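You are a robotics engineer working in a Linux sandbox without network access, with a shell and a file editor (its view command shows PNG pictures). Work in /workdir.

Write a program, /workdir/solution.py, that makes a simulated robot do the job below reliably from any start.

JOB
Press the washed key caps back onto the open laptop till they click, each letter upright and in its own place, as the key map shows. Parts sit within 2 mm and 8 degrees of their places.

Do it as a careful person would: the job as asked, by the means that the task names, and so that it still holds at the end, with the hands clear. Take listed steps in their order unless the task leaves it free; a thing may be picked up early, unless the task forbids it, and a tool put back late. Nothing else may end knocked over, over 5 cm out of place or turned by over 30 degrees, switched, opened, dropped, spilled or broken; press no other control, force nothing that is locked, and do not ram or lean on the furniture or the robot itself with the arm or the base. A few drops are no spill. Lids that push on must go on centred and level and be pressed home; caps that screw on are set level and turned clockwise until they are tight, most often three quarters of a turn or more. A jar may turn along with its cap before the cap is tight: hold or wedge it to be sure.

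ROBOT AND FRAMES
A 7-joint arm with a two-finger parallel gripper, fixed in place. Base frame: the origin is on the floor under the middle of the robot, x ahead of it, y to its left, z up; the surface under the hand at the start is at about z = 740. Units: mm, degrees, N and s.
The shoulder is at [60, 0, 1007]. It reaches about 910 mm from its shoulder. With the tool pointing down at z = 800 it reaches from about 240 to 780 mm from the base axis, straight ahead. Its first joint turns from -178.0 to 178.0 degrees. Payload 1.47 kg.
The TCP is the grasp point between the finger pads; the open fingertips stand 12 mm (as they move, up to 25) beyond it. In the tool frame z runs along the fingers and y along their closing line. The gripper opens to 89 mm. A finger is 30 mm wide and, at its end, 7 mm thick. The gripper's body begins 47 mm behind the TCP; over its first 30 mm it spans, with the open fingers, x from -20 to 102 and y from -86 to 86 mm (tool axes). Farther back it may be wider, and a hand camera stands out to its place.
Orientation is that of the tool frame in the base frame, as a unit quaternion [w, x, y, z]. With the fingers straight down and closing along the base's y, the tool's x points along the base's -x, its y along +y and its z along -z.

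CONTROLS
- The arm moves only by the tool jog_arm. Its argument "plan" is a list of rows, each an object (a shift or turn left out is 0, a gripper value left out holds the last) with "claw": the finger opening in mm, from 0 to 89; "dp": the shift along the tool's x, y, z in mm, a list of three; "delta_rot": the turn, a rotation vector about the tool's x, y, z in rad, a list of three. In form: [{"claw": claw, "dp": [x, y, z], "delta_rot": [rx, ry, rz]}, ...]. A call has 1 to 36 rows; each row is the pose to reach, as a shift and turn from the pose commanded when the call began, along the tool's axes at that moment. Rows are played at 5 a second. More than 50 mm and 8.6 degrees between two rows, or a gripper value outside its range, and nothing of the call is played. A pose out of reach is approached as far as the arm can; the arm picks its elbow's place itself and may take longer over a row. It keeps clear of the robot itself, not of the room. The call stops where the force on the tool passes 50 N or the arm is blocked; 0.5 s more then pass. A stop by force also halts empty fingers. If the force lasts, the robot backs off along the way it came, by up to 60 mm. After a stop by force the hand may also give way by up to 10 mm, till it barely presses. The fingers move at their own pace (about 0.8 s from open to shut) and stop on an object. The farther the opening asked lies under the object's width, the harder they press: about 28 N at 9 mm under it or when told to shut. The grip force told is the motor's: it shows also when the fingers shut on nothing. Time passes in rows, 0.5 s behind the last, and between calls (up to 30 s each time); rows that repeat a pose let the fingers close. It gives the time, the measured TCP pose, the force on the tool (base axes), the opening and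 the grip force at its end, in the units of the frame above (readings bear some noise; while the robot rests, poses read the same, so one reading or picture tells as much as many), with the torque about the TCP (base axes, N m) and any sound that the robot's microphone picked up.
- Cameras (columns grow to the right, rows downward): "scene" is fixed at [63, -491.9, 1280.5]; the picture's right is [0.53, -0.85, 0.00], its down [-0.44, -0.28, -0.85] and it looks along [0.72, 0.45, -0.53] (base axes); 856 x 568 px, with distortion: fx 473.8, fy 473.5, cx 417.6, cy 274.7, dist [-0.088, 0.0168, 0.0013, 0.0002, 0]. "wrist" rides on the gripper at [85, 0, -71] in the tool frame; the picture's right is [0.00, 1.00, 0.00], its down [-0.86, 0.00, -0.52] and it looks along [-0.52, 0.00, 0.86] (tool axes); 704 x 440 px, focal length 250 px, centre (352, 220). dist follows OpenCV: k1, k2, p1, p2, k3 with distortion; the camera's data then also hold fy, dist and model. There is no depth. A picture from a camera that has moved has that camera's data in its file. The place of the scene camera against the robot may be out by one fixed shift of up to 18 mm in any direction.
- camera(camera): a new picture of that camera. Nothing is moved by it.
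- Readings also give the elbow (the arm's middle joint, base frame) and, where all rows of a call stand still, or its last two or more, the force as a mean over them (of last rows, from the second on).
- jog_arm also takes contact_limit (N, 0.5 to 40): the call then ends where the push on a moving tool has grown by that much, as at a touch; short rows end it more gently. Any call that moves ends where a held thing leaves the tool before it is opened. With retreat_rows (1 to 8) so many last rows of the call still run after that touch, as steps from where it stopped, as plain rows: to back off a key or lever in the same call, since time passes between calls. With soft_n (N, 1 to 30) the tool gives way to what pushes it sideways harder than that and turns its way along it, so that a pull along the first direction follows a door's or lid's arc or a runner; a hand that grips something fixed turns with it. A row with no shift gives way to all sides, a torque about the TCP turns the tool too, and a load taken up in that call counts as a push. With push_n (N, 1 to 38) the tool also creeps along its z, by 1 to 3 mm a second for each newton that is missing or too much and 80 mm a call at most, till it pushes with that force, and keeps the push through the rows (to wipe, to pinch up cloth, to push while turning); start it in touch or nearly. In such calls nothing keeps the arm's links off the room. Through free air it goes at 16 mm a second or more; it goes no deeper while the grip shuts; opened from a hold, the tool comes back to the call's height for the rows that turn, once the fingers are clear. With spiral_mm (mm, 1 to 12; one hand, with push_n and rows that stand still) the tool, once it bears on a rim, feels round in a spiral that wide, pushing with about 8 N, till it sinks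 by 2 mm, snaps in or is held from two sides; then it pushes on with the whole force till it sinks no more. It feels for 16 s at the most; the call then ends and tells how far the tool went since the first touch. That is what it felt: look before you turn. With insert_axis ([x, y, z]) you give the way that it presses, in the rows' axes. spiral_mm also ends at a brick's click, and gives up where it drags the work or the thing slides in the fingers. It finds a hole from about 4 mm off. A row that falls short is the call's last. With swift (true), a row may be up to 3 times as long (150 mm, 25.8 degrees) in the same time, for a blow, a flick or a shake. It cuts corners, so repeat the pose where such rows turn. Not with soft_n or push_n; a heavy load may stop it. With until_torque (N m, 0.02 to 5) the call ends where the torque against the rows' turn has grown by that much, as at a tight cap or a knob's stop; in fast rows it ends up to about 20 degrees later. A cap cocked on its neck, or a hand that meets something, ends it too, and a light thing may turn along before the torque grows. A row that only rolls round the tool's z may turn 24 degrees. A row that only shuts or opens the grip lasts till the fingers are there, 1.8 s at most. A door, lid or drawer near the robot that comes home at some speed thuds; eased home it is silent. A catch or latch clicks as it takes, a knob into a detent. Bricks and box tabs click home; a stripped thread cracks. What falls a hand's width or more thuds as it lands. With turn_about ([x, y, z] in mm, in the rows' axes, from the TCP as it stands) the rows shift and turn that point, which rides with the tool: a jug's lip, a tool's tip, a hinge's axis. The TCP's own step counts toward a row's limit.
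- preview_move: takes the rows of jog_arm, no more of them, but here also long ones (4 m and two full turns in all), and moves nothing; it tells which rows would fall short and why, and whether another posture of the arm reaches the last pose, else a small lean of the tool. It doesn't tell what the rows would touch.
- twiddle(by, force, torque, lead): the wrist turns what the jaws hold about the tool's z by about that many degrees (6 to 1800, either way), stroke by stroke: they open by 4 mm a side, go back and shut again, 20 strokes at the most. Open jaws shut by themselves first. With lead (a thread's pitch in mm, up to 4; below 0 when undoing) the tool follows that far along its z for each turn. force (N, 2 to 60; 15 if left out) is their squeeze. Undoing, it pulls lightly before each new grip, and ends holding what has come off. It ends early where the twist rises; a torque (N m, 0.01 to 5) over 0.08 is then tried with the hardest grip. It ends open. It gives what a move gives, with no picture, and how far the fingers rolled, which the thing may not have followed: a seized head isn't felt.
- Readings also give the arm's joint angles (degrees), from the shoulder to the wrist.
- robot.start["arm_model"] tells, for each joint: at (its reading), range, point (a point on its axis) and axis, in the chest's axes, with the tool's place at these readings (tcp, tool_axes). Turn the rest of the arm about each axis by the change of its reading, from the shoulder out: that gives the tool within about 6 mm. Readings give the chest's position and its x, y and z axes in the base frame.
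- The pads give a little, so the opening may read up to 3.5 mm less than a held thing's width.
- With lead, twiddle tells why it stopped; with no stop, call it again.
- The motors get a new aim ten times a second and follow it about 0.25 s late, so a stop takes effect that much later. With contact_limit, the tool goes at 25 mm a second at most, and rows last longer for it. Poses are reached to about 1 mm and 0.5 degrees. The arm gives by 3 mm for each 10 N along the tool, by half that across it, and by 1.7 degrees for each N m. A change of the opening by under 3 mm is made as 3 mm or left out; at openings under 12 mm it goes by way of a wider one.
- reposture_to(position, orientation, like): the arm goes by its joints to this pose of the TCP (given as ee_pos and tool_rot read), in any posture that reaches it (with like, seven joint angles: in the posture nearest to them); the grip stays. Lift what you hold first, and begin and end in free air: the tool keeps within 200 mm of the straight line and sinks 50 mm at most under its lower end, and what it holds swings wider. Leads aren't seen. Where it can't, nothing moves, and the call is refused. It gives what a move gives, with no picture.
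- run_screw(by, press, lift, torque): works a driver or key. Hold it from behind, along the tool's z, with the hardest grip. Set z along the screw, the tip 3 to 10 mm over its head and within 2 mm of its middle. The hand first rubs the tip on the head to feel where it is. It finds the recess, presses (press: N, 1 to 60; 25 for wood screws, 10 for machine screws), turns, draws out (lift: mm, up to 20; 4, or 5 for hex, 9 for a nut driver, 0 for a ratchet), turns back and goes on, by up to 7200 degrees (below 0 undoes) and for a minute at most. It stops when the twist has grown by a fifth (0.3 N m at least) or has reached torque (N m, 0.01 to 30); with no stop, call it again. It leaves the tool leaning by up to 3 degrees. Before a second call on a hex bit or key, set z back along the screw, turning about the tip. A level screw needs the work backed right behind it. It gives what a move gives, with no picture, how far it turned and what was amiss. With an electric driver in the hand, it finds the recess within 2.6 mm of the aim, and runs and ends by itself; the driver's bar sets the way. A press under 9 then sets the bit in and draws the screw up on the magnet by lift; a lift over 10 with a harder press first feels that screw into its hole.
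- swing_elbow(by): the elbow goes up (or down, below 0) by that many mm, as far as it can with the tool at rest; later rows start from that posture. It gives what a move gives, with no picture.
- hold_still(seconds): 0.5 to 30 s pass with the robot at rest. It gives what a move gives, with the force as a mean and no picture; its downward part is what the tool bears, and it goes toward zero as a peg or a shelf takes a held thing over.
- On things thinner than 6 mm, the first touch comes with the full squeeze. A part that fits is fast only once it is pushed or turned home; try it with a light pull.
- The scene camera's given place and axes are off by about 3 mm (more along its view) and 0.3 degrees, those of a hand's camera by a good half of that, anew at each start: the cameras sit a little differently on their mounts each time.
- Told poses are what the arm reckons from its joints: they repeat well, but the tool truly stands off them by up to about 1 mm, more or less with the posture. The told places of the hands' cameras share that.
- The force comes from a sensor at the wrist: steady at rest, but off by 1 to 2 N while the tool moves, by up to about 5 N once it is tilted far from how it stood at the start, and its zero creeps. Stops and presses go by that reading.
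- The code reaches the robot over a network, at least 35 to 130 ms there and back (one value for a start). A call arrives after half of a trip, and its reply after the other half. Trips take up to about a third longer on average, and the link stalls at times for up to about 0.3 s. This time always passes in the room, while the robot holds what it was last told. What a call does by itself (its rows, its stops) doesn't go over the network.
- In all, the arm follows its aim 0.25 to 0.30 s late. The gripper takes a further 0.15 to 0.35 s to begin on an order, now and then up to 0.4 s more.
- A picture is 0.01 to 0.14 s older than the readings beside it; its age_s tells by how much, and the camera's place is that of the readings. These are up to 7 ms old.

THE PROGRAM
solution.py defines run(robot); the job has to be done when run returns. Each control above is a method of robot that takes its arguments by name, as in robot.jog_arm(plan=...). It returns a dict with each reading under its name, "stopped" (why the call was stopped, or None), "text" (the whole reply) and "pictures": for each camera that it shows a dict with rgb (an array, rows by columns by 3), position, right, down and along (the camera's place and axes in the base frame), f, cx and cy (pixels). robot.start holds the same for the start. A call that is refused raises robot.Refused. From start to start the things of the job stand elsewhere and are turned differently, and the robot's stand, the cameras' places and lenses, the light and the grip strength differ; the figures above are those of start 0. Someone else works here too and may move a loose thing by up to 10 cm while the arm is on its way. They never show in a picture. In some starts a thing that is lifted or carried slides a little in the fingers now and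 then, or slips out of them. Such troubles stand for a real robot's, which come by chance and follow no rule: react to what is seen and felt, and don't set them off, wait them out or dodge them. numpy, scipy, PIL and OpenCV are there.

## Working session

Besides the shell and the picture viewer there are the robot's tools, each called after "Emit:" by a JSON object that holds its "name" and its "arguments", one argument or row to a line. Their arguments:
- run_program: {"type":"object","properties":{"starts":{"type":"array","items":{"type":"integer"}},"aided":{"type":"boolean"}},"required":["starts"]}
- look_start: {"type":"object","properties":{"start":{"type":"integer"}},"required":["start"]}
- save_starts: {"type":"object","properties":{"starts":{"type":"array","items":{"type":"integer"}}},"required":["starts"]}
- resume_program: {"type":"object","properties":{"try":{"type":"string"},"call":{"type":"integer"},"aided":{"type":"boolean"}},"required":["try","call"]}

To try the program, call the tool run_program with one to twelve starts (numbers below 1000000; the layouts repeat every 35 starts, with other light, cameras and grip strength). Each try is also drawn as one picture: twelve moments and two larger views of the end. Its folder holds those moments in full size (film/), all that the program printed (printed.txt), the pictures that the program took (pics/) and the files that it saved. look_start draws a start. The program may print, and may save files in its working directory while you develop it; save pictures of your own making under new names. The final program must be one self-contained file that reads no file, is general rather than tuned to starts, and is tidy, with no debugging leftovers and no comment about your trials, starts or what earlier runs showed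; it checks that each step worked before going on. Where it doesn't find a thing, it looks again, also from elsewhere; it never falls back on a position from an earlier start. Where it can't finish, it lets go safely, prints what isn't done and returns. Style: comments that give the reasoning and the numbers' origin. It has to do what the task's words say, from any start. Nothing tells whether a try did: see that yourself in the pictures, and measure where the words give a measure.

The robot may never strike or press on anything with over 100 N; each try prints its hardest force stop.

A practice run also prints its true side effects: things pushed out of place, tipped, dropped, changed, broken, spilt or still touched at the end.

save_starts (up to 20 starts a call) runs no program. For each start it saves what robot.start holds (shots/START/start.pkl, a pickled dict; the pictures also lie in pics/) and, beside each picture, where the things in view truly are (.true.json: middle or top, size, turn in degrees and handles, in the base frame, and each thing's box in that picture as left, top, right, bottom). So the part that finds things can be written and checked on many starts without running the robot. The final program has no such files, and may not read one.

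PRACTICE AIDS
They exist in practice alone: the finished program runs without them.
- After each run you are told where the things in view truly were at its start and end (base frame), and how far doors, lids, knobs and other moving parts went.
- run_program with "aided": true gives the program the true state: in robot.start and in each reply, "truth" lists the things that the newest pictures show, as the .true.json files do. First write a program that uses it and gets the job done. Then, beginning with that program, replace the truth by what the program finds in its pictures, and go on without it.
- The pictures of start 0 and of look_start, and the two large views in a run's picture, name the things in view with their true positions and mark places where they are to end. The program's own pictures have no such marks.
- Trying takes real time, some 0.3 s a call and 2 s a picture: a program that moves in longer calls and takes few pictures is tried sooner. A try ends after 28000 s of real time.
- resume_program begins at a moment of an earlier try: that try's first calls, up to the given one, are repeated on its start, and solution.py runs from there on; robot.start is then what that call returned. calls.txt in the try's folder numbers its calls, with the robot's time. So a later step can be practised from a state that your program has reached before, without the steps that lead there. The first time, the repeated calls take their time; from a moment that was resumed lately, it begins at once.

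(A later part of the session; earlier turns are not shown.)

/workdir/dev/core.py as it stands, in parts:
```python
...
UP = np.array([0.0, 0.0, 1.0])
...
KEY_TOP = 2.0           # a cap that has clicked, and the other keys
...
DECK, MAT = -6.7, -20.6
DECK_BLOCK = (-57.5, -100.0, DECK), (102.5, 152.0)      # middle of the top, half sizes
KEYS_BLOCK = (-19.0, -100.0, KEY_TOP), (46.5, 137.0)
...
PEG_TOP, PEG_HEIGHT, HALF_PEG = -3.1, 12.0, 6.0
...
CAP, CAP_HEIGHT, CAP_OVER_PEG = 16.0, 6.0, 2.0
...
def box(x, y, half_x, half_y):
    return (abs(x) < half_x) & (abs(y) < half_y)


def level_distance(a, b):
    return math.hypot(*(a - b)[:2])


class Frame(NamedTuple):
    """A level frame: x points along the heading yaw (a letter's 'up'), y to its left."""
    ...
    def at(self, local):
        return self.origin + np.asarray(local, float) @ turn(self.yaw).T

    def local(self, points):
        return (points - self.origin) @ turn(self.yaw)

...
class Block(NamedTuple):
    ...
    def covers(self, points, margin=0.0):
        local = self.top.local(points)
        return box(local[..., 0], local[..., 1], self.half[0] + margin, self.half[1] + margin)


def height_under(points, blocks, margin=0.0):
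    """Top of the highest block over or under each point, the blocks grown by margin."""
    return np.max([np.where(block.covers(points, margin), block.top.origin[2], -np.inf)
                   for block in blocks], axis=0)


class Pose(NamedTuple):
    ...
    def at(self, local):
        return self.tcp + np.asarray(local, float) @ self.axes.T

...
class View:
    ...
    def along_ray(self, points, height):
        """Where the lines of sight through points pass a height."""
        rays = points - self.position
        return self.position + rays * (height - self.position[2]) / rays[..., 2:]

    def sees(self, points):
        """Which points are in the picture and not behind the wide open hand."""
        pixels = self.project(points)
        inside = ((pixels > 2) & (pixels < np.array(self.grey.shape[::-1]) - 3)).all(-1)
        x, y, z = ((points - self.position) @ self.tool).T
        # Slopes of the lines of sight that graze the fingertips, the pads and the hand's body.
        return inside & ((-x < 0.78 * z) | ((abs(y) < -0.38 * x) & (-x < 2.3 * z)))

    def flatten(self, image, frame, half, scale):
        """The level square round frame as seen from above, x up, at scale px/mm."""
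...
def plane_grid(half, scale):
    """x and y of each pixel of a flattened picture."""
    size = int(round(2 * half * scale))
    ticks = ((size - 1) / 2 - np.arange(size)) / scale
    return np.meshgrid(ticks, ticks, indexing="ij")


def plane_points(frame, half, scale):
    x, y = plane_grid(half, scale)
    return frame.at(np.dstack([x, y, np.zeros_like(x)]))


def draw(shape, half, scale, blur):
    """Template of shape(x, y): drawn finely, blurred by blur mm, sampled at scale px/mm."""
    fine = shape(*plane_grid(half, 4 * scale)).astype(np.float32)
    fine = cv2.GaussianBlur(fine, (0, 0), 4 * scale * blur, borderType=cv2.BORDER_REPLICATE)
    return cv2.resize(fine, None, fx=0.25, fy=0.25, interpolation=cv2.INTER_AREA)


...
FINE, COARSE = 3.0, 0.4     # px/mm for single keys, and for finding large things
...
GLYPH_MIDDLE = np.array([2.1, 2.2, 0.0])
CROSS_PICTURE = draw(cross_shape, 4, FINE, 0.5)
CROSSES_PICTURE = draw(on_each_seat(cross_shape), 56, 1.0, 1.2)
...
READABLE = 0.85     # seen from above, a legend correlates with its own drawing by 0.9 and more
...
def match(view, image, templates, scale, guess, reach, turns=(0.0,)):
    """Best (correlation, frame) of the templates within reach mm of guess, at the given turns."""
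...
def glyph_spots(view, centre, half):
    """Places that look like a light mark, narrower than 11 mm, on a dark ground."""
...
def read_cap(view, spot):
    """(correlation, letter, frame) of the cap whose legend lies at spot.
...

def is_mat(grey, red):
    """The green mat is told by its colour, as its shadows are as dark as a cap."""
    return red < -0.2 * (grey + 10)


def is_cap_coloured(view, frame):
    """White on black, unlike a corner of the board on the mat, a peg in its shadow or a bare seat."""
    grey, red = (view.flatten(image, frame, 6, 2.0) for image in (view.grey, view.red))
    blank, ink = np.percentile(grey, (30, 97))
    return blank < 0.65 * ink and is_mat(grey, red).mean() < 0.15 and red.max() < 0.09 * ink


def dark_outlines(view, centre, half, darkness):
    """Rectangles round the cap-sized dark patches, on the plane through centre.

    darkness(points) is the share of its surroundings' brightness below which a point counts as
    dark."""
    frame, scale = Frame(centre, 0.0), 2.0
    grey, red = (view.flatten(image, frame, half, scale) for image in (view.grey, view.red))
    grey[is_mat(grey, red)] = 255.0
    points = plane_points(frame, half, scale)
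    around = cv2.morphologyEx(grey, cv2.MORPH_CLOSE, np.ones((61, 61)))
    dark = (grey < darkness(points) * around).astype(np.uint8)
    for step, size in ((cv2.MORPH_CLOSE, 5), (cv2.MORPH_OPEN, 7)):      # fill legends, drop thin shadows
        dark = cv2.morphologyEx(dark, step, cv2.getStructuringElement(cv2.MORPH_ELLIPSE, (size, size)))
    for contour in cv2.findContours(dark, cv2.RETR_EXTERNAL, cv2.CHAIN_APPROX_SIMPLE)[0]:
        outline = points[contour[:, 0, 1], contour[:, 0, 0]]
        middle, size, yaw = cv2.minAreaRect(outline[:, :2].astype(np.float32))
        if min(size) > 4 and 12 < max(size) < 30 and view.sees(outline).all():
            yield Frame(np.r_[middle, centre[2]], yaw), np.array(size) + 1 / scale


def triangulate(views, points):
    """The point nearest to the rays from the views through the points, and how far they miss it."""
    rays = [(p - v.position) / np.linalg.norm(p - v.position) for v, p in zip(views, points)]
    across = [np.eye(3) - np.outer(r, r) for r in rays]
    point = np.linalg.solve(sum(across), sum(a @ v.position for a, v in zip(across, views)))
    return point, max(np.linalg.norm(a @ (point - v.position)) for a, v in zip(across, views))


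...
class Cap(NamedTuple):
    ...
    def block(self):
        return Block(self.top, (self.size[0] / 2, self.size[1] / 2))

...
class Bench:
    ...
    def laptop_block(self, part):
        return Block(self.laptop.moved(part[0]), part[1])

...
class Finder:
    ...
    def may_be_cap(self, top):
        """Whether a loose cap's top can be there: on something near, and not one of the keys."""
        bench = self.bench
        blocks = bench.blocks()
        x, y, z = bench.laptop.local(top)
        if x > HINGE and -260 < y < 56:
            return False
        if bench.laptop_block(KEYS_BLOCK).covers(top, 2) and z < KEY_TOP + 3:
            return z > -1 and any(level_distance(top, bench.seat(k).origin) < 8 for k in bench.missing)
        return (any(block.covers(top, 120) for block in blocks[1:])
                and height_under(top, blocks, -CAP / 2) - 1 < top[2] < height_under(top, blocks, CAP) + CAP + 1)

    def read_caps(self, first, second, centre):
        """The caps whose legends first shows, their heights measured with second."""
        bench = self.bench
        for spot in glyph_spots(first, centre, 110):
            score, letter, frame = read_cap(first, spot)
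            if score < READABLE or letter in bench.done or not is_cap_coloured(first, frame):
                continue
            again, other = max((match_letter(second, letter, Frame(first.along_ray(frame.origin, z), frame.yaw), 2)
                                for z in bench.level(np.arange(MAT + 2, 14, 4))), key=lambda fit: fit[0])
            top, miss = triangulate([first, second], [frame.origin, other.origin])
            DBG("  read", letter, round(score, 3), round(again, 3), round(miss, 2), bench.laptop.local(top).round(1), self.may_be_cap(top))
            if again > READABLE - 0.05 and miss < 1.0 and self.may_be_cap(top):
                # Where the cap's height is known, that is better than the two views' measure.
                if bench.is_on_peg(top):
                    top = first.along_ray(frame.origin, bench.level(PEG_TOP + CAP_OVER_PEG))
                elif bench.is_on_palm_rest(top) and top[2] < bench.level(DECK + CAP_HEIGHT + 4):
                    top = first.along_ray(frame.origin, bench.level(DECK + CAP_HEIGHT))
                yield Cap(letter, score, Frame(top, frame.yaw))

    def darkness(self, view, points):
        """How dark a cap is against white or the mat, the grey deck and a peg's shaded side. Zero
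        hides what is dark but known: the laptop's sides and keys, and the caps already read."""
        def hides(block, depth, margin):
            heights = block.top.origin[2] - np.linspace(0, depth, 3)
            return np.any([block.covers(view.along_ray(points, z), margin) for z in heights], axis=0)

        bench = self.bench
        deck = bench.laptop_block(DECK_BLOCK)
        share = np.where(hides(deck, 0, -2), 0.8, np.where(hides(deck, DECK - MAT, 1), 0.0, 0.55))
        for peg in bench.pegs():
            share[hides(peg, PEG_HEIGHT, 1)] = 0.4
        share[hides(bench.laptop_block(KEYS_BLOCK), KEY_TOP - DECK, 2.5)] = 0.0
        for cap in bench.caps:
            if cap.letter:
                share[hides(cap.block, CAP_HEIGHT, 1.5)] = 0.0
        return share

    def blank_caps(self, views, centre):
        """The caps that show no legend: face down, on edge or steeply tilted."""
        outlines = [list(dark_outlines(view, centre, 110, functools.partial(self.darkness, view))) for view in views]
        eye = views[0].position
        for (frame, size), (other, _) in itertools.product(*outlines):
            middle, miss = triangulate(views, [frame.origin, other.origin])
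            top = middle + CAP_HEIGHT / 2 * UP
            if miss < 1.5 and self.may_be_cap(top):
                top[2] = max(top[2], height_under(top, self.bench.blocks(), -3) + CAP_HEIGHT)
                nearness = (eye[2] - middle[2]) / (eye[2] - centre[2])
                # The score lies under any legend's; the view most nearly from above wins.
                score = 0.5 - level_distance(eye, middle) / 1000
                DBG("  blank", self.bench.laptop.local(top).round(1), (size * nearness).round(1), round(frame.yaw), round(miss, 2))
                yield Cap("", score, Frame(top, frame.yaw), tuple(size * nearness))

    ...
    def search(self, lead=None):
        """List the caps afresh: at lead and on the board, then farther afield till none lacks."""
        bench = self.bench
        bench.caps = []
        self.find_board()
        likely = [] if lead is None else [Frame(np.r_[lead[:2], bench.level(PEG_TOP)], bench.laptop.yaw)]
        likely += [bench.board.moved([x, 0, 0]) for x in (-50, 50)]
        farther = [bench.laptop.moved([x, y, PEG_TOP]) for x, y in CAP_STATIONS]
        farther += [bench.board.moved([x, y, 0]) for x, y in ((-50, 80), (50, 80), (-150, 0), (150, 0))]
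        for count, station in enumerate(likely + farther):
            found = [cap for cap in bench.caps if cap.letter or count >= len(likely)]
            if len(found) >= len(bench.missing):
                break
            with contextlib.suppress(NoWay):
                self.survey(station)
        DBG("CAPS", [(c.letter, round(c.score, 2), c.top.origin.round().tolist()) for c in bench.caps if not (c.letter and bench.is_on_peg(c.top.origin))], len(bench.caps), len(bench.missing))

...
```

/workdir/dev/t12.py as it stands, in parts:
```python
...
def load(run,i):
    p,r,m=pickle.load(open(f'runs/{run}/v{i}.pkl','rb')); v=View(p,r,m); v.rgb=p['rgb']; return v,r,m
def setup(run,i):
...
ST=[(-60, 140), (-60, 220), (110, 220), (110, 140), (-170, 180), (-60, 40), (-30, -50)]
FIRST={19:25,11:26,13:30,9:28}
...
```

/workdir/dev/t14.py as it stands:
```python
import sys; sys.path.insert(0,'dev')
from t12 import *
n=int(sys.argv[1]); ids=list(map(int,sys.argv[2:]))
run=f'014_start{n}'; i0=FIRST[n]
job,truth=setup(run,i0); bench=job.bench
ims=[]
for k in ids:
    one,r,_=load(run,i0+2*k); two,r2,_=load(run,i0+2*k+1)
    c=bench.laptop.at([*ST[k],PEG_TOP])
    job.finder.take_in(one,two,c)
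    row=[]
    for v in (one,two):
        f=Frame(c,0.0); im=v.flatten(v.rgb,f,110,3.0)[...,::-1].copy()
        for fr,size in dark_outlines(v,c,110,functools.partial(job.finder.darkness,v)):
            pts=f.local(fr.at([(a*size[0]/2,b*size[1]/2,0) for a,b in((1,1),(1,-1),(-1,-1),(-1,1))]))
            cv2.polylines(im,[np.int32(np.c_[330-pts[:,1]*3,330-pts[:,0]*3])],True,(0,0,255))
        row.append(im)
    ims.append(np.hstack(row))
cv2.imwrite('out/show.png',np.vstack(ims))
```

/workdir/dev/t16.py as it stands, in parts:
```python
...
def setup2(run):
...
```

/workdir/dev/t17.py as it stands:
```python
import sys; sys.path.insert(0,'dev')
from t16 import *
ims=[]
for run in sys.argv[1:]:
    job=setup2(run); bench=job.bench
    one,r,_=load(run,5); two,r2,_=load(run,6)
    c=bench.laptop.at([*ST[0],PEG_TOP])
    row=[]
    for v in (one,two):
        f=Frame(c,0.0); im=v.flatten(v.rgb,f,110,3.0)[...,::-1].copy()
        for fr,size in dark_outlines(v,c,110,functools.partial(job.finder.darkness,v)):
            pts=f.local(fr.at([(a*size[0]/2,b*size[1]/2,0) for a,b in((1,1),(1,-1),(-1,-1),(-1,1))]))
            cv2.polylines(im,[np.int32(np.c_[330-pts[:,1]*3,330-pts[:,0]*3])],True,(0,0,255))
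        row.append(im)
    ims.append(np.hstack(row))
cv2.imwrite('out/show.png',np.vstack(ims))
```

View /workdir/out/show.png

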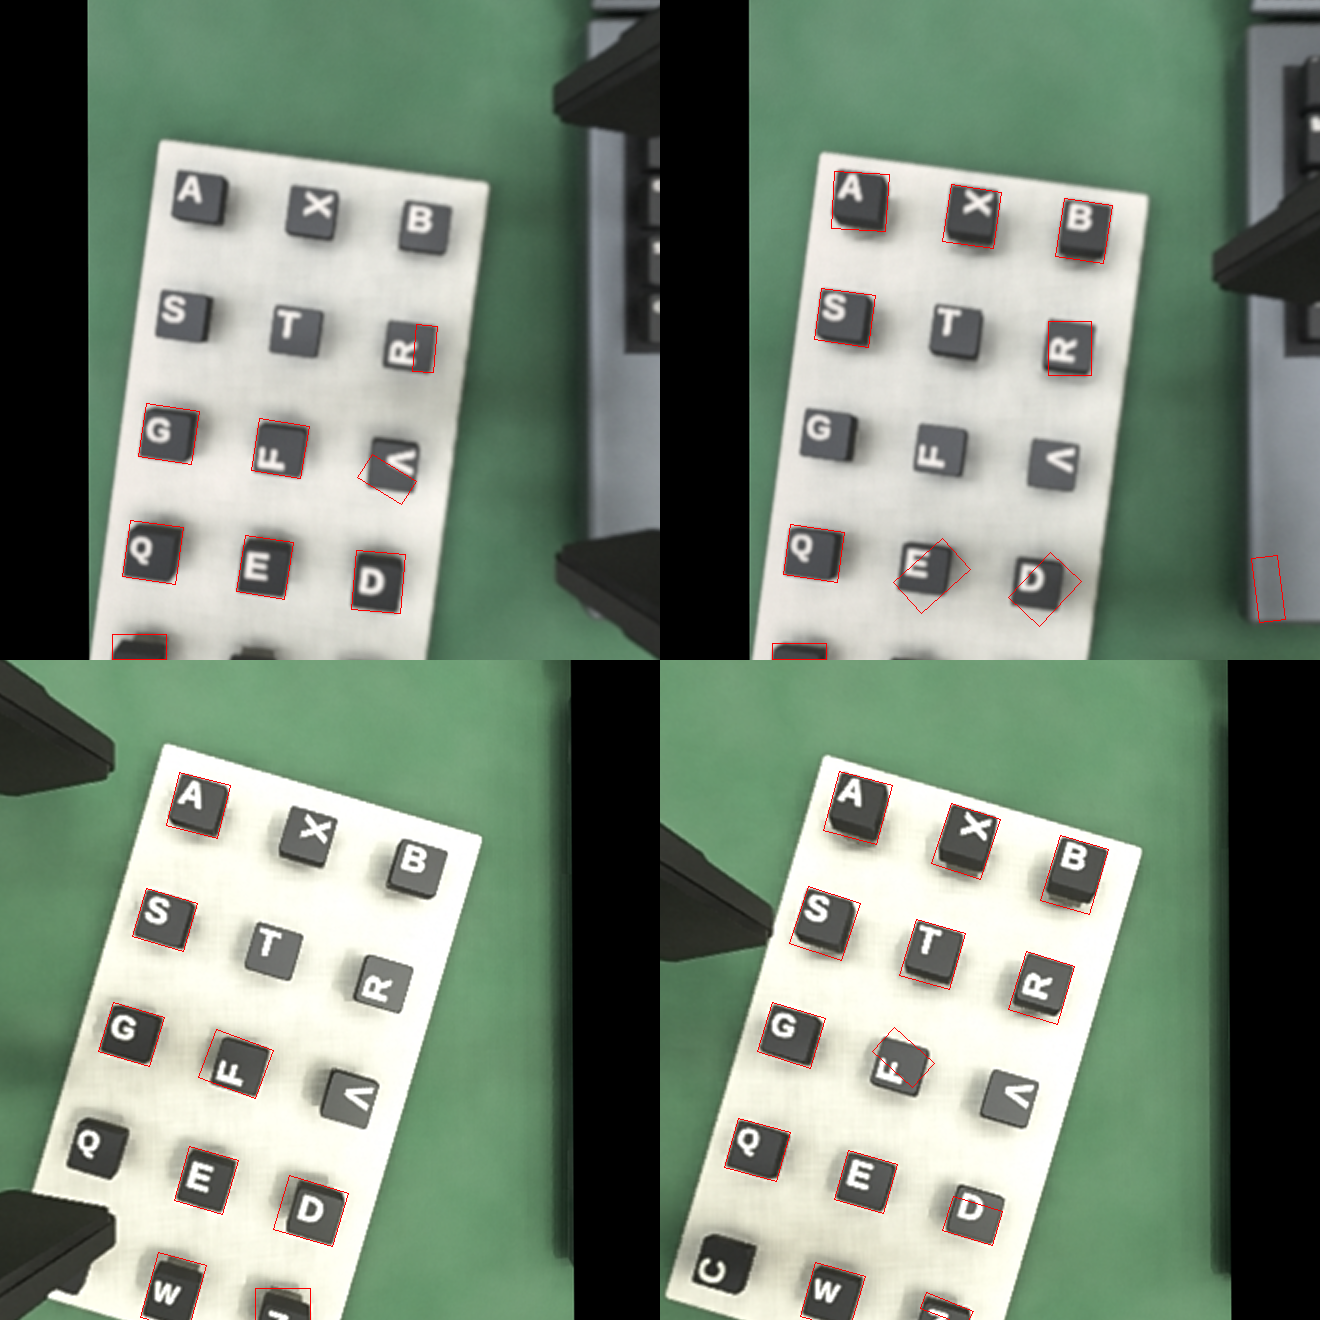

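```bash
cd /workdir; python3 - <<'E'
s=open('dev/core.py').read()
a=s.index('def dark_outlines('); b=s.index('def triangulate(')
s=s[:a]+'''def dark_outlines(view, centre, half, is_known):
    """(frame, size) of rectangles round the cap-like dark patches, on the plane through centre.

    Gloss can make a cap as light as a shaded peg or the deck, so several thresholds are tried and
    the outline most like a cap's is kept. is_known(points) hides what is dark but no stray."""
    frame, scale, found = Frame(centre, 0.0), 2.0, []
    grey, red = (view.flatten(image, frame, half, scale) for image in (view.grey, view.red))
    grey[is_mat(grey, red)] = 255.0
    points = plane_points(frame, half, scale)
    share = grey / np.maximum(cv2.morphologyEx(grey, cv2.MORPH_CLOSE, np.ones((61, 61))), 1)
    slope = np.hypot(*np.gradient(cv2.GaussianBlur(share, (0, 0), 1.0), 1 / scale))
    share[is_known(points)] = 1.0
    for limit in (0.35, 0.45, 0.55, 0.67, 0.8):
        dark = (share < limit).astype(np.uint8)
        for step, size in ((cv2.MORPH_CLOSE, 5), (cv2.MORPH_OPEN, 7)):      # fill legends, drop thin shadows
            dark = cv2.morphologyEx(dark, step, cv2.getStructuringElement(cv2.MORPH_ELLIPSE, (size, size)))
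        for contour in cv2.findContours(dark, cv2.RETR_EXTERNAL, cv2.CHAIN_APPROX_NONE)[0]:
            edge = contour[:, 0, 1], contour[:, 0, 0]
            middle, size, yaw = cv2.minAreaRect(points[edge][:, :2].astype(np.float32))
            short, long = sorted(size)
            # A shadow's edge is soft: it changes by less than 6 % in a millimetre.
            if short > 5 and 14 < long < 28 and np.median(slope[edge]) > 0.06 and view.sees(points[edge]).all():
                filled = cv2.contourArea(contour) / scale ** 2 / (short * long)
                misfit = abs(long - CAP - 1) + 0.5 * abs(short - CAP - 1) + 20 * (1 - filled)
                found.append((misfit, Frame(np.r_[middle, centre[2]], yaw), np.array(size)))
    return [(frame, size) for misfit, frame, size in found if not any(
        better < misfit and level_distance(other.origin, frame.origin) < 9 for better, other, _ in found)]


'''+s[b:]
a=s.index('    def darkness(self'); b=s.index('    def blank_caps(')
s=s[:a]+'''    def is_known(self, view, points):
        """Where the view shows the laptop's sides or keys, or a cap that has been read."""
        def shows(block, depth, margin):
            heights = block.top.origin[2] - np.linspace(0, depth, 3)
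            return np.any([block.covers(view.along_ray(points, z), margin) for z in heights], axis=0)

        bench = self.bench
        deck = bench.laptop_block(DECK_BLOCK)
        return np.any([shows(deck, DECK - MAT, 1) & ~shows(deck, 0, -2),
                       shows(bench.laptop_block(KEYS_BLOCK), KEY_TOP - DECK, 2.5),
                       *(shows(cap.block, CAP_HEIGHT, 1.5) for cap in bench.caps if cap.letter)], axis=0)

'''+s[b:]
s=s.replace("outlines = [list(dark_outlines(view, centre, 110, functools.partial(self.darkness, view))) for view in views]","outlines = [dark_outlines(view, centre, 110, functools.partial(self.is_known, view)) for view in views]")
open('dev/core.py','w').write(s)
E
sed -i 's/job.finder.darkness/job.finder.is_known/' dev/t14.py dev/t17.py; python3 dev/t16.py; python3 dev/t12.py 19 11 13 9
```

```text
012_start21 2 [1.1 0.4] false [array([-60., 292., -11.]), array([-60., 292., -11.]), array([-60., 292., -11.])] size [16.2 16.7]
012_start6 12 [0.9 0.2 0.5 0.5 0.9 0.5 0.2 1.4 0.4 0.3 1.2 0.5] false [] size [16.  18.2]
012_start7 2 [0.6 0.5] false [] size [16.4 17.3]
012_start8 4 [0.6 1.7 0.3 1.7] false [array([ 50., 186., -12.])] size [17.3 19.1]
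013_start10 3 [1.2 0.8 1.8] false [] size [14.9 17.6]
013_start11 5 [0.9 0.5 0.7 1.5 1.4] false [array([ 48., 176., -12.]), array([ 48., 210.,  -5.])] size [16.  19.3]
013_start12 13 [1.3 0.8 1.  1.4 0.9 0.8 1.4 0.9 1.3 0.4 1.7 1.1 1.7] false [] size [17.1 19. ]
013_start13 11 [0.1 0.5 0.3 0.8 0.9 0.6 0.3 1.2 0.5 0.8 0.8] false [] size [17.3 19. ]
013_start14 6 [0.5 1.  0.7 1.3 1.3 0.9] false [array([ 41., 123.,   0.]), array([ 49., 159.,  -8.])] size [15.2 17.9]
013_start15 9 [0.3 1.1 0.9 0.9 1.9 0.9 0.2 0.9 0.5] false [array([-169.,  156.,  -12.])] size [16.5 18.5]
013_start16 10 [2.4 0.6 1.  1.  0.6 1.  0.4 1.5 0.9 0.8] false [] size [17.3 19.3]
013_start17 9 [0.  1.  0.9 0.5 0.5 0.1 0.2 0.9 1.1] false [] size [16.8 19.1]
013_start18 7 [0.3 0.7 0.2 2.6 0.6 0.8 3.3] false [] size [17.2 19.3]
013_start19 9 [1.5 0.4 1.8 0.8 2.6 0.5 0.6 0.8 3. ] false [] size [17.1 19. ]
013_start20 7 [0.1 0.3 0.6 1.2 0.7 0.3 0.8] false [] size [16.9 18.3]
013_start9 6 [0.5 0.5 0.8 0.7 0.1 0.3] false [] size [16.9 18.3]
== 19 46.613789796829224 board Frame(origin=array([657.        ,  69.        , 758.30347723]), yaw=4.0)
true [ -8.  66. -18.] tilt 180 yaw  134.0
true [-45. 116. -12.] tilt   0 yaw  -90.0  -> 'W' 0.96 err [0.1 1.3 0.9] yaw -2 size [16. 16.]
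true [ -9.  67. -12.] tilt   0 yaw  -86.0
true [-19.  53.  -2.] tilt  17 yaw  -27.0  -> 'R' 0.96 err [-1.5 -0.8  2.2] yaw 61 size [16. 16.]
true [-23.  88. -11.] tilt   9 yaw  -99.0  -> 'T' 0.98 err [-1.9  1.   3. ] yaw -10 size [16. 16.]
true [ 91. 163. -12.] tilt   0 yaw  -59.0  -> 'A' 0.97 err [-0.   0.2  1.2] yaw 31 size [16. 16.]
true [ 24.  78. -14.] tilt  27 yaw  -81.0  -> '' 0.40 err [0.1 1.4 0.8] yaw 14 size [20.5 15.8]
true [-18.  63. -10.] tilt  58 yaw  -76.0
true [  6.  68. -12.] tilt 112 yaw  -66.0
true [  8.  94. -12.] tilt   0 yaw  -78.0  -> 'G' 0.96 err [-0.2  0.5  1.3] yaw 12 size [16. 16.]
true [-37.  64. -18.] tilt 180 yaw  138.0
true [-17.  77.  -8.] tilt 110 yaw -155.0
true [-52.  63. -12.] tilt  59 yaw  -33.0
true [-2. 43. -0.] tilt  37 yaw -177.0  -> 'V' 0.92 err [-1.6  2.7  2.7] yaw -69 size [16. 16.]
true [107. 111.  -4.] tilt   0 yaw  -86.0  -> 'B' 0.98 err [-0.6  0.7  0.3] yaw 4 size [16. 16.]
FALSE  0.45 [-59.5 173.3   2.9] [11.8 16.4]
FALSE  0.43 [-19.2 177.5   2.9] [13.  18.2]
FALSE  0.46 [-17.4 139.5   2.9] [10.6 17.7]
FALSE  0.4 [ 20.5 181.3   2.9] [10.2 17.6]
FALSE  0.41 [ 23.6 143.2   2.9] [11.2 18.1]
FALSE  0.41 [ 28.7 147.4  -9.1] [13.4 17.7]
FALSE  0.39 [ 28.3 108.6   2.9] [19.5 18. ]
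FALSE  0.39 [ 23.8 104.2  -8.8] [13.6 16.1]
== 11 51.953593492507935 board Frame(origin=array([675.        ,  49.        , 758.49318989]), yaw=-20.0)
true [  9. 111. -19.] tilt   0 yaw -103.0  -> '' 0.38 err [ 5.1 -0.5  2.1] yaw 67 size [20.1  9.2]
true [-27. 144. -13.] tilt 180 yaw  158.0  -> '' 0.46 err [0.4 0.1 0.5] yaw 68 size [18.  17.1]
true [  4. 118. -13.] tilt   0 yaw -111.0  -> 'E' 0.97 err [-0.6  0.6  1.9] yaw -22 size [16. 16.]
true [-38.  98. -19.] tilt 180 yaw  156.0  -> '' 0.46 err [ 0.2 -0.2  1.4] yaw 66 size [18.  17.7]
true [ 80. 159.  -5.] tilt  15 yaw -111.0  -> 'T' 0.96 err [-0.7 -0.5  0.5] yaw -22 size [16. 16.]
true [-39. 120. -14.] tilt  90 yaw  120.0  -> '' 0.48 err [ 0.9 -0.5  0.9] yaw 27 size [ 8.3 17.8]
true [ 96. 169.  -8.] tilt  90 yaw  161.0  -> '' 0.48 err [-0.5  0.2  2.8] yaw 72 size [ 7.6 16.5]
true [-12.  84. -19.] tilt   0 yaw -106.0  -> 'D' 0.91 err [ 0.8  0.8 -0.2] yaw -15 size [16. 16.]
true [ 15.  70. -19.] tilt   0 yaw  -48.0
true [ 33.  79. -19.] tilt 180 yaw  132.0
true [-45. 165.  -5.] tilt   0 yaw -107.0  -> 'Z' 0.98 err [-0.7  0.5  0.5] yaw -17 size [16. 16.]
true [ 95. 138. -13.] tilt 180 yaw  -65.0  -> '' 0.45 err [-0.4 -0.1  0.8] yaw 27 size [17.2 17.4]
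true [ -2. 223. -13.] tilt 180 yaw  -43.0  -> '' 0.44 err [-1.9 -0.5  6.6] yaw 45 size [16.2 15.8]
true [  6.  78. -15.] tilt 152 yaw  151.0
true [-12.  99. -15.] tilt 158 yaw   51.0
FALSE  0.41 [  5.5 188.    2.9] [13.4 19.7]
FALSE  0.41 [ 28.7 136.8   2.9] [13.7 19.9]
FALSE  0.39 [ 44.  174.5   2.9] [14.6 19.7]
FALSE  0.48 [-36.2 199.4  -8.1] [ 9.2 17.7]
FALSE  0.4 [ 39.  177.1  -7.8] [15.7  7.9]
FALSE  0.39 [ 48.4 209.2  -4.5] [17.   8.7]
FALSE  0.39 [  4.4 222.7  -4.6] [21.6 14.4]
FALSE  0.4 [ 10.1 189.2  -5.5] [13.8 16.7]
FALSE B 0.9 [ 42.7  47.4 -10.2] [16. 16.]
FALSE  0.41 [ 33.6 141.   -9.1] [15.9 19.2]
FALSE  0.48 [127.1 180.8  -4.2] [ 9.8 18.8]
== 13 45.996737480163574 board Frame(origin=array([506.        , -63.        , 758.29424362]), yaw=9.0)
true [-92. 115. -12.] tilt 180 yaw  -89.0  -> '' 0.44 err [-0.3 -5.8  0.3] yaw 11 size [18.3  7.9]
true [-131.  110.  -12.] tilt 180 yaw -100.0  -> '' 0.41 err [ 1.  -0.8  0.3] yaw 79 size [18.1 18. ]
true [-95. 120.  -2.] tilt  32 yaw  -81.0  -> 'E' 0.98 err [ 1.7  0.7 -1.3] yaw 11 size [16. 16.]
true [-17.  50.  -4.] tilt   0 yaw  -34.0  -> 'R' 0.97 err [-0.5  0.4  0.8] yaw 58 size [16. 16.]
true [-31. 149. -12.] tilt   0 yaw  -90.0  -> 'T' 0.99 err [0.1 0.1 0.9] yaw -0 size [16. 16.]
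true [  3. 190. -12.] tilt 180 yaw  101.0  -> '' 0.43 err [-0.5 -0.5  1.2] yaw 11 size [17.7 17.1]
true [-41. 205.  -4.] tilt   0 yaw  -82.0  -> 'S' 0.98 err [-0.2 -0.2  0.3] yaw 11 size [16. 16.]
true [-110.  117.   -4.] tilt   0 yaw  -81.0  -> 'D' 0.99 err [0.6 0.6 0.3] yaw 7 size [16. 16.]
true [-57.  83. -18.] tilt   0 yaw  -23.0  -> 'F' 0.97 err [0.6 0.1 1.9] yaw 67 size [16. 16.]
true [-69.  90. -15.] tilt 154 yaw   67.0  -> '' 0.46 err [-2.6  1.7  3. ] yaw 67 size [22.7 16.2]
true [-105.   61.  -18.] tilt   0 yaw  -88.0  -> 'Z' 0.98 err [-0.5 -0.1  1.5] yaw 3 size [16. 16.]
true [ -1. 153. -12.] tilt   0 yaw -168.0  -> 'X' 0.98 err [-0.2  0.4  1.4] yaw -77 size [16. 16.]
true [-150.  165.  -12.] tilt   0 yaw    2.0  -> 'C' 0.98 err [ 0.5 -0.4  1.8] yaw 91 size [16. 16.]
true [-69. 125.  -4.] tilt   0 yaw -172.0  -> 'V' 0.99 err [-0.6 -0.2  0.3] yaw -83 size [16. 16.]
true [-12.  38.   4.] tilt  17 yaw  -91.0  -> 'B' 0.97 err [-0.1  0.8 -0.1] yaw 2 size [16. 16.]
FALSE  0.42 [-129.4  112.3    2.7] [17.7 22.1]
FALSE  0.39 [-158.   190.1    2.9] [14.8 18.8]
FALSE  0.49 [-163.   190.4   -9.1] [18.1 10.1]
FALSE  0.45 [-122.5  195.9    2.9] [19.  10.8]
FALSE  0.44 [-115.7  158.     2.9] [18.9 12.8]
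FALSE  0.42 [-84.6 201.5   2.9] [17.9 10.3]
FALSE  0.4 [-75.7 164.1   2.9] [19.  12.7]
== 9 45.74840331077576 board Frame(origin=array([615.        , 107.        , 758.29109336]), yaw=-6.0)
true [ -1. 170.  -8.] tilt 149 yaw   84.0  -> '' 0.44 err [0.8 0.2 0.5] yaw 78 size [16.9 17.4]
true [-36. 147. -12.] tilt   0 yaw  -94.0  -> 'W' 0.97 err [0.4 0.3 0.5] yaw -6 size [16. 16.]
true [ -7. 188.  -4.] tilt   0 yaw  -96.0  -> 'E' 0.97 err [0.1 0.2 0.3] yaw -6 size [16. 16.]
true [-44.  77. -18.] tilt 180 yaw -170.0  -> '' 0.47 err [0.1 0.3 3.2] yaw 8 size [18.3 17.8]
true [ 56. 178. -12.] tilt   0 yaw  -94.0  -> 'T' 0.97 err [-0.  -0.1  0.9] yaw -4 size [16. 16.]
true [116. 211.  -4.] tilt   0 yaw  -99.0  -> 'A' 0.98 err [0.1 0.  0.3] yaw -10 size [16. 16.]
true [ 76. 215.  -4.] tilt   0 yaw  -94.0  -> 'S' 0.97 err [0.3 0.1 0.3] yaw -3 size [16. 16.]
true [-20.  89. -18.] tilt   0 yaw -108.0  -> 'B' 0.97 err [0.2 1.5 7. ] yaw -2 size [16. 16.]
true [ 14.  92. -18.] tilt   0 yaw  -34.0  -> 'F' 0.95 err [ 0.4 -0.2  0.5] yaw 57 size [16. 16.]
true [ 25. 110. -18.] tilt   0 yaw -158.0  -> 'G' 0.95 err [-1.2 -0.1  1.7] yaw -67 size [16. 16.]
true [-47.  96. -18.] tilt   0 yaw  -92.0  -> 'Z' 0.96 err [ 0.1 -0.  -0. ] yaw 0 size [16. 16.]
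true [ 91. 169. -12.] tilt 180 yaw   19.0  -> '' 0.48 err [-0.2 -0.1  1.8] yaw 18 size [16.5 16.4]
true [-30. 216. -12.] tilt   0 yaw   55.0  -> 'C' 0.97 err [-0.2  0.5  0.7] yaw 145 size [16. 16.]
true [ 52. 141. -12.] tilt 180 yaw   -7.0  -> '' 0.44 err [0.6 0.6 3.4] yaw 84 size [16.3 17.7]
true [-19.  90. -12.] tilt   0 yaw  -92.0  -> 'B' 0.97 err [-0.8  0.5  1. ] yaw -2 size [16. 16.]
FALSE  0.39 [ 34.7 183.1   2.9] [19.6 13.8]
FALSE  0.39 [  1.4 226.7  -9.1] [11.6 17.8]
FALSE  0.42 [ 35.1 186.4  -9.1] [12.8 18. ]
FALSE  0.43 [ 40.4 224.4  -9.1] [11.3 18.8]
FALSE  0.42 [ 31.4 148.4  -9.1] [10.1 17.1]
```

```bash
cd /workdir; cat > dev/t18.py <<'E'
import sys; sys.path.insert(0,'dev')
from t16 import *
import core
def stats(v,fr,size):
    g=v.flatten(v.grey,fr,15,2.0); x,y=plane_grid(15,2.0)
    m=box(x,y,size[0]/2-1,size[1]/2-1); w=np.percentile(v.grey,99.7)
    return np.percentile(g[m],[10,30,50])/w,w
def go(job,run,i,k):
    bench=job.bench; v,r,_=load(run,i); c=bench.laptop.at([*ST[k],PEG_TOP])
    T=[];F=[]
    for fr,size in dark_outlines(v,c,110,functools.partial(job.finder.is_known,v)):
        d=min(level_distance(v.along_ray(np.array(t['centre']),c[2]),fr.origin) for t in r['truth'] if 'cap' in t['name']) if any('cap' in t['name'] for t in r['truth']) else 99
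        s,w=stats(v,fr,size)
        (T if d<8 else F).append(s)
    return T,F,w
for n in (19,11,13,9):
    run=f'014_start{n}'; job,_=setup(run,FIRST[n]); T=[];F=[];W=[]
    for i in range(14):
        t,f,w=go(job,run,FIRST[n]+i,i//2); T+=t;F+=f;W.append(w)
    print(run,np.round(W)); print(' true',np.sort(np.array(T)[:,1]).round(2)[-10:]); print(' false',np.sort(np.array(F)[:,1]).round(2))
for run in sorted(glob.glob('runs/01[23]_start*')):
    run=run[5:]; job=setup2(run); T=[];F=[]
    for i in (5,6):
        t,f,w=go(job,run,i,0); T+=t;F+=f
    print(run,round(w),'true max',np.max(T,0).round(2),'false',np.sort(np.array(F)[:,1]).round(2) if F else '')
E
python3 dev/t18.py
```

```text
Traceback (most recent call last):
  File "/workdir/dev/t18.py", line 19, in <module>
    t,f,w=go(job,run,FIRST[n]+i,i//2); T+=t;F+=f;W.append(w)
          ~~^^^^^^^^^^^^^^^^^^^^^^^^^
  File "/workdir/dev/t18.py", line 15, in go
    return T,F,w
               ^
UnboundLocalError: cannot access local variable 'w' where it is not associated with a value
```

```bash
cd /workdir; sed -i 's/    T=\[\];F=\[\]$/    T=[];F=[];w=np.percentile(v.grey,99.7)/' dev/t18.py; python3 dev/t18.py
```

```text
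014_start19 [239. 243. 255. 237. 216. 252. 241. 253. 233. 232. 248. 245. 255. 253.]
 true [0.24 0.27 0.29 0.3  0.3  0.3  0.31 0.32 0.36 0.38]
 false [0.11 0.12 0.12 0.18 0.26 0.38 0.46 0.49 0.49 0.49 0.49 0.5  0.5  0.5
 0.51 0.51 0.52 0.52 0.52 0.53 0.53 0.53 0.55 0.56 0.56 0.57 0.57 0.58
 0.58 0.59 0.6  0.6  0.61 0.62 0.62 0.63 0.67 0.7 ]
014_start11 [250. 252. 255. 252. 242. 244. 242. 244. 253. 255. 252. 243. 255. 252.]
 true [0.29 0.3  0.32 0.32 0.33 0.38 0.38 0.38 0.38 0.39]
 false [0.12 0.14 0.14 0.17 0.44 0.48 0.49 0.49 0.49 0.5  0.52 0.53 0.53 0.53
 0.53 0.54 0.54 0.54 0.54 0.54 0.55 0.55 0.55 0.55 0.57 0.58 0.58 0.58
 0.58 0.59 0.6  0.6  0.61 0.63 0.65 0.68 0.7 ]
014_start13 [236. 249. 242. 237. 249. 249. 213. 241. 234. 243. 246. 248. 246. 251.]
 true [0.39 0.39 0.4  0.4  0.41 0.43 0.43 0.43 0.43 0.45]
 false [0.1  0.25 0.5  0.52 0.54 0.55 0.55 0.55 0.56 0.57 0.58 0.59 0.59 0.59
 0.6  0.61 0.61 0.62 0.62 0.64 0.65 0.65 0.65 0.66 0.66 0.66 0.7 ]
014_start9 [255. 255. 255. 255. 255. 255. 255. 255. 255. 255. 255. 255. 255. 255.]
 true [0.38 0.39 0.39 0.4  0.41 0.43 0.43 0.44 0.45 0.45]
 false [0.08 0.13 0.17 0.21 0.41 0.49 0.52 0.57 0.58 0.58 0.58 0.59 0.59 0.6
 0.63 0.64 0.64 0.65 0.67 0.67 0.68 0.69 0.71 0.72 0.72 0.74]
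012_start21 255 true max [0.24 0.37 0.38] false [0.34 0.34 0.34 0.47]
012_start6 236 true max [0.4  0.42 0.43] false [0.2  0.26 0.42]
012_start7 226 true max [0.33 0.37 0.38] false 
012_start8 231 true max [0.32 0.38 0.39] false 
013_start10 249 true max [0.35 0.42 0.43] false [0.2 0.2]
013_start11 255 true max [0.35 0.45 0.46] false [0.22 0.22]
013_start12 255 true max [0.43 0.46 0.46] false 
013_start13 232 true max [0.42 0.45 0.47] false 
013_start14 255 true max [0.4  0.42 0.43] false [0.29 0.31]
013_start15 255 true max [0.47 0.49 0.5 ] false [0.24]
013_start16 250 true max [0.41 0.46 0.47] false 
013_start17 230 true max [0.45 0.47 0.48] false 
013_start18 255 true max [0.4  0.42 0.43] false 
013_start19 246 true max [0.39 0.42 0.43] false 
013_start20 245 true max [0.45 0.47 0.48] false [0.41]
013_start9 255 true max [0.45 0.49 0.5 ] false 
```

```bash
cd /workdir; cat > dev/t19.py <<'E'
import sys; sys.path.insert(0,'dev')
from t16 import *
import core
CORNER=[draw(lambda x,y:(x>0)&(y>0),7,FINE,b) for b in (0.7,1.3)]
def go(job,run,i,k):
    bench=job.bench; v,r,_=load(run,i); c=bench.laptop.at([*ST[k],PEG_TOP])
    T=[];F=[]
    for spot in glyph_spots(v,c,110):
        score,letter,fr=read_cap(v,spot)
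        if score<0.84: continue
        d=min([level_distance(v.along_ray(np.array(t['centre'])+[0,0,3],c[2]),fr.origin) for t in r['truth'] if 'cap' in t['name']]+[99])
        dec=match(v,v.light,CORNER,FINE,fr,3,(-10,0,10))[0]
        (T if d<5 else F).append((letter,round(score,2),round(dec,2),bool(is_cap_coloured(v,fr)),bench.laptop.local(fr.origin)[:2].round().astype(int).tolist()))
    return T,F
for n in (19,11):
    run=f'014_start{n}'; job,_=setup(run,FIRST[n]); T=[];F=[]
    for i in range(14):
        t,f=go(job,run,FIRST[n]+i,i//2); T+=t;F+=f
    print(run,'true',sorted(T,key=lambda t:t[1]-t[2])[:4]); print(' false',len(F),'survive decoy:',[f for f in F if f[1]>f[2]+0.03 and not (f[4][1]<37 and abs(f[4][0]+19)<47 and f[0]!='B')])
for run in sorted(glob.glob('runs/01[23]_start*')):
    run=run[5:]; job=setup2(run)
    T,F=go(job,run,5,0)
    print(run,'true',sorted(T,key=lambda t:t[1]-t[2])[:1],'false',F)
E
python3 dev/t19.py
```

```text
014_start19 true [('B', 0.89, 0.88, True, [-1, 76]), ('V', 0.84, 0.76, True, [0, 42]), ('R', 0.94, 0.83, True, [-17, 50]), ('S', 0.89, 0.75, True, [20, 75])]
 false 145 survive decoy: []
014_start11 true [('R', 0.85, 0.78, True, [12, 124]), ('E', 0.84, 0.77, True, [0, 115]), ('E', 0.88, 0.74, True, [2, 115]), ('D', 0.91, 0.77, True, [-19, 81])]
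 false 209 survive decoy: [('G', 0.87, 0.69, False, [-10, 90]), ('Q', 0.9, 0.81, True, [1, 95])]
012_start21 true [('W', 0.93, 0.72, True, [-2, 212])] false []
012_start6 true [('B', 0.99, 0.92, True, [-26, 108])] false [('B', 0.88, 0.93, True, [5, 51]), ('B', 0.87, 0.97, True, [1, 33]), ('T', 0.88, 0.85, True, [-15, 30]), ('T', 0.86, 0.85, True, [-35, 30]), ('W', 0.88, 0.89, True, [-51, 30])]
012_start7 true [('E', 0.97, 0.84, True, [47, 173])] false [('B', 0.88, 0.92, False, [9, 226])]
012_start8 true [('E', 0.98, 0.77, True, [9, 201])] false [('E', 0.85, 0.89, True, [34, 50]), ('B', 0.88, 0.93, True, [6, 51]), ('F', 0.85, 0.87, True, [-26, 222]), ('B', 0.9, 0.97, False, [-69, 167]), ('B', 0.89, 0.98, True, [-126, 50])]
013_start10 true [('W', 0.94, 0.76, True, [-63, 206])] false []
013_start11 true [('E', 0.96, 0.76, True, [6, 189])] false [('T', 0.84, 0.87, True, [48, 221]), ('F', 0.85, 0.88, True, [34, 48]), ('B', 0.86, 0.9, True, [9, 51]), ('B', 0.89, 0.97, False, [-69, 152]), ('B', 0.89, 0.96, True, [-127, 50])]
013_start12 true [('B', 0.97, 0.83, True, [25, 100])] false [('B', 0.86, 0.88, True, [10, 51]), ('B', 0.88, 0.92, True, [-127, 51])]
013_start13 true [('B', 0.98, 0.89, True, [11, 138])] false [('B', 0.88, 0.93, False, [9, 230])]
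013_start14 true [('G', 0.98, 0.91, True, [31, 206])] false [('B', 0.85, 0.96, True, [19, 211])]
013_start15 true [('A', 0.98, 0.83, True, [3, 184])] false [('B', 0.85, 0.89, False, [-126, 237])]
013_start16 true [('G', 0.98, 0.79, True, [-51, 216])] false [('B', 0.86, 0.93, False, [6, 236])]
013_start17 true [('B', 0.98, 0.85, True, [28, 157])] false [('F', 0.86, 0.92, True, [-146, 222])]
013_start18 true [('G', 0.98, 0.83, True, [27, 213])] false [('F', 0.89, 0.88, True, [35, 48]), ('B', 0.87, 0.91, True, [5, 51]), ('T', 0.84, 0.81, True, [-36, 30]), ('B', 0.9, 0.97, True, [-124, 51])]
013_start19 true [('G', 0.97, 0.78, True, [24, 183])] false [('B', 0.86, 0.9, True, [4, 51]), ('B', 0.89, 0.97, True, [1, 32]), ('B', 0.89, 0.95, True, [-131, 50])]
013_start20 true [('G', 0.97, 0.92, True, [-27, 229])] false [('F', 0.85, 0.93, True, [47, 252]), ('T', 0.87, 0.94, True, [37, 238]), ('B', 0.87, 0.94, True, [2, 244])]
013_start9 true [('G', 0.97, 0.84, True, [38, 221])] false [('F', 0.85, 0.92, True, [36, 235])]
```

```bash
cd /workdir; python3 - <<'E'
s=open('dev/core.py').read()
a=s.index('def is_mat('); b=s.index('def dark_outlines(')
s=s[:a]+'''def is_legend(view, score, frame):
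    """A light corner of the board, of the deck or of a bare seat can pass for a blurred letter.
    But a plain corner fits those as well, and a seat has red in it."""
    corner, _ = match(view, view.light, CORNER_PICTURES, FINE, frame, 3, (-10.0, 0.0, 10.0))
    grey, red = (view.flatten(image, frame, 6, 2.0) for image in (view.grey, view.red))
    return score > max(READABLE, corner + 0.035) and red.max() < 0.09 * grey.max()


'''+s[b:]
s=s.replace('''CROSS_PICTURE = draw(''','''CORNER_PICTURES = [draw(lambda x, y: (x > 0) & (y > 0), 7, FINE, blur) for blur in (0.7, 1.3)]
CROSS_PICTURE = draw(''',1)
s=s.replace("if score < READABLE or letter in bench.done or not is_cap_coloured(first, frame):","if letter in bench.done or not is_legend(first, score, frame):")
s=s.replace("    grey[is_mat(grey, red)] = 255.0\n","    grey[red < -0.2 * (grey + 10)] = 255.0      # the green mat, whose shadows are as dark as a cap\n")
s=s.replace('''        for (frame, size), (other, _) in itertools.product(*outlines):
            middle, miss = triangulate(views, [frame.origin, other.origin])
            top = middle + CAP_HEIGHT / 2 * UP
            if miss < 1.5 and self.may_be_cap(top):''','''        for (frame, size), (other, _) in itertools.product(*outlines):
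            middle, miss = triangulate(views, [frame.origin, other.origin])
            top = middle + CAP_HEIGHT / 2 * UP
            if miss < 1.5 and self.may_be_cap(top) and (is_black(views[0], frame) or is_black(views[1], other)):''')
s=s.replace('''def dark_outlines(''','''def is_black(view, frame):
    """Out of the gloss a cap has under 40 % of white's brightness, a peg's shaded side over 45 %."""
    return np.percentile(view.flatten(view.grey, frame, 6, 2.0), 20) < 0.42 * np.percentile(view.grey, 99.7)


def dark_outlines(''')
s=s.replace("height_under(top, blocks, -CAP / 2) - 1 < top[2]","height_under(top, blocks, -1) - 1 < top[2]")
s=s.replace('''            found = [cap for cap in bench.caps if cap.letter or count >= len(likely)]
            if len(found) >= len(bench.missing):
                break''','''            if count >= len(likely) and len(bench.caps) >= len(bench.missing):
                break''')
open('dev/core.py','w').write(s)
E
python3 dev/t16.py; python3 dev/t12.py 19 11 13 9 | grep -v "\-> '[A-Z]"
```

```text
012_start21 2 [1.1 0.4] false [array([-60., 292., -11.]), array([-60., 292., -11.]), array([-60., 292., -11.])] size [15.9 16.5]
012_start6 12 [0.9 0.2 0.5 0.5 0.9 0.5 0.2 1.4 0.4 0.3 1.2 0.5] false [] size [16.  18.2]
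012_start7 2 [0.6 0.5] false [] size [16.4 17.3]
012_start8 4 [0.6 1.7 0.3 1.7] false [] size [17.  19.1]
013_start10 3 [ 1.2  0.8 35. ] false [] size [14.2 17.3]
013_start11 5 [ 0.9  0.5  0.7  1.5 40. ] false [array([ 48., 210.,  -5.])] size [14.8 18.9]
013_start12 13 [ 1.3  0.8  1.   1.4  0.9  0.8 38.4  0.9  1.3  0.4  1.7 38.2 37.9] false [] size [17.1 18.9]
013_start13 11 [ 0.1  0.5  0.3  0.8  0.9 37.7 37.7 38.4 38.2  0.8  0.8] false [] size [16.8 18.6]
013_start14 6 [ 0.5  1.   0.7 31.3  1.3  0.9] false [array([ 41., 123.,   0.]), array([ 49., 159.,  -8.])] size [15.  17.8]
013_start15 9 [ 0.3  1.1  0.9  0.9  1.9  0.9  0.2 38.5  0.5] false [] size [17.1 17.9]
013_start16 10 [37.9  0.6  1.  37.9  0.6 37.9  0.4  1.5  0.9  0.8] false [] size [16.7 18.9]
013_start17 9 [0.  1.  0.9 0.5 0.5 0.1 0.2 0.9 1.1] false [] size [16.8 19.1]
013_start18 7 [ 0.3  0.7 37.   2.6  0.6  0.8  3.3] false [] size [17.1 19. ]
013_start19 9 [39.4  0.4 40.4 39.7 38.5  0.5  0.6  0.8 76.5] false [] size [17.1 18.9]
013_start20 7 [ 0.1  0.3  0.6  1.2  0.7 38.4 38.8] false [] size [17.1 18.5]
013_start9 6 [0.5 0.5 0.8 0.7 0.1 0.3] false [] size [16.9 18.3]
== 19 45.9398455619812 board Frame(origin=array([657.        ,  69.        , 758.30347723]), yaw=4.0)
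true [ -8.  66. -18.] tilt 180 yaw  134.0
true [ -9.  67. -12.] tilt   0 yaw  -86.0
true [ 24.  78. -14.] tilt  27 yaw  -81.0  -> '' 0.40 err [0.1 1.4 0.8] yaw 14 size [20.5 15.8]
true [-18.  63. -10.] tilt  58 yaw  -76.0
true [  6.  68. -12.] tilt 112 yaw  -66.0
true [-37.  64. -18.] tilt 180 yaw  138.0
true [-17.  77.  -8.] tilt 110 yaw -155.0
true [-52.  63. -12.] tilt  59 yaw  -33.0
== 11 53.462260246276855 board Frame(origin=array([675.        ,  49.        , 758.49318989]), yaw=-20.0)
true [  9. 111. -19.] tilt   0 yaw -103.0  -> '' 0.38 err [ 5.1 -0.5  2.1] yaw 67 size [20.1  9.2]
true [-27. 144. -13.] tilt 180 yaw  158.0  -> '' 0.46 err [0.4 0.1 0.5] yaw 68 size [18.  17.1]
true [-38.  98. -19.] tilt 180 yaw  156.0  -> '' 0.46 err [ 0.2 -0.2  1.4] yaw 66 size [18.  17.7]
true [-39. 120. -14.] tilt  90 yaw  120.0  -> '' 0.48 err [ 0.9 -0.5  0.9] yaw 27 size [ 8.3 17.8]
true [ 96. 169.  -8.] tilt  90 yaw  161.0  -> '' 0.48 err [-0.5  0.2  2.8] yaw 72 size [ 7.6 16.5]
true [ 15.  70. -19.] tilt   0 yaw  -48.0
true [ 33.  79. -19.] tilt 180 yaw  132.0
true [ 95. 138. -13.] tilt 180 yaw  -65.0  -> '' 0.45 err [-0.4 -0.1  0.8] yaw 27 size [17.2 17.4]
true [ -2. 223. -13.] tilt 180 yaw  -43.0  -> '' 0.44 err [-1.9 -0.5  6.6] yaw 45 size [16.2 15.8]
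true [  6.  78. -15.] tilt 152 yaw  151.0
true [-12.  99. -15.] tilt 158 yaw   51.0
FALSE  0.39 [  4.4 222.7  -4.6] [21.6 14.4]
== 13 47.475592613220215 board Frame(origin=array([506.        , -63.        , 758.29424362]), yaw=9.0)
true [-92. 115. -12.] tilt 180 yaw  -89.0  -> '' 0.44 err [-0.3 -5.8  0.3] yaw 11 size [18.3  7.9]
true [-131.  110.  -12.] tilt 180 yaw -100.0  -> '' 0.41 err [ 1.  -0.8  0.3] yaw 79 size [18.1 18. ]
true [  3. 190. -12.] tilt 180 yaw  101.0  -> '' 0.43 err [-0.5 -0.5  1.2] yaw 11 size [17.7 17.1]
true [-69.  90. -15.] tilt 154 yaw   67.0  -> '' 0.46 err [-2.6  1.7  3. ] yaw 67 size [22.7 16.2]
FALSE  0.42 [-129.4  112.3    2.7] [17.7 22.1]
== 9 48.65048599243164 board Frame(origin=array([615.        , 107.        , 758.29109336]), yaw=-6.0)
true [ -1. 170.  -8.] tilt 149 yaw   84.0  -> '' 0.44 err [0.8 0.2 0.5] yaw 78 size [16.9 17.4]
true [-44.  77. -18.] tilt 180 yaw -170.0  -> '' 0.47 err [0.1 0.3 3.2] yaw 8 size [18.3 17.8]
true [ 91. 169. -12.] tilt 180 yaw   19.0  -> '' 0.48 err [-0.2 -0.1  1.8] yaw 18 size [16.5 16.4]
true [ 52. 141. -12.] tilt 180 yaw   -7.0  -> '' 0.44 err [0.6 0.6 3.4] yaw 84 size [16.3 17.7]
```

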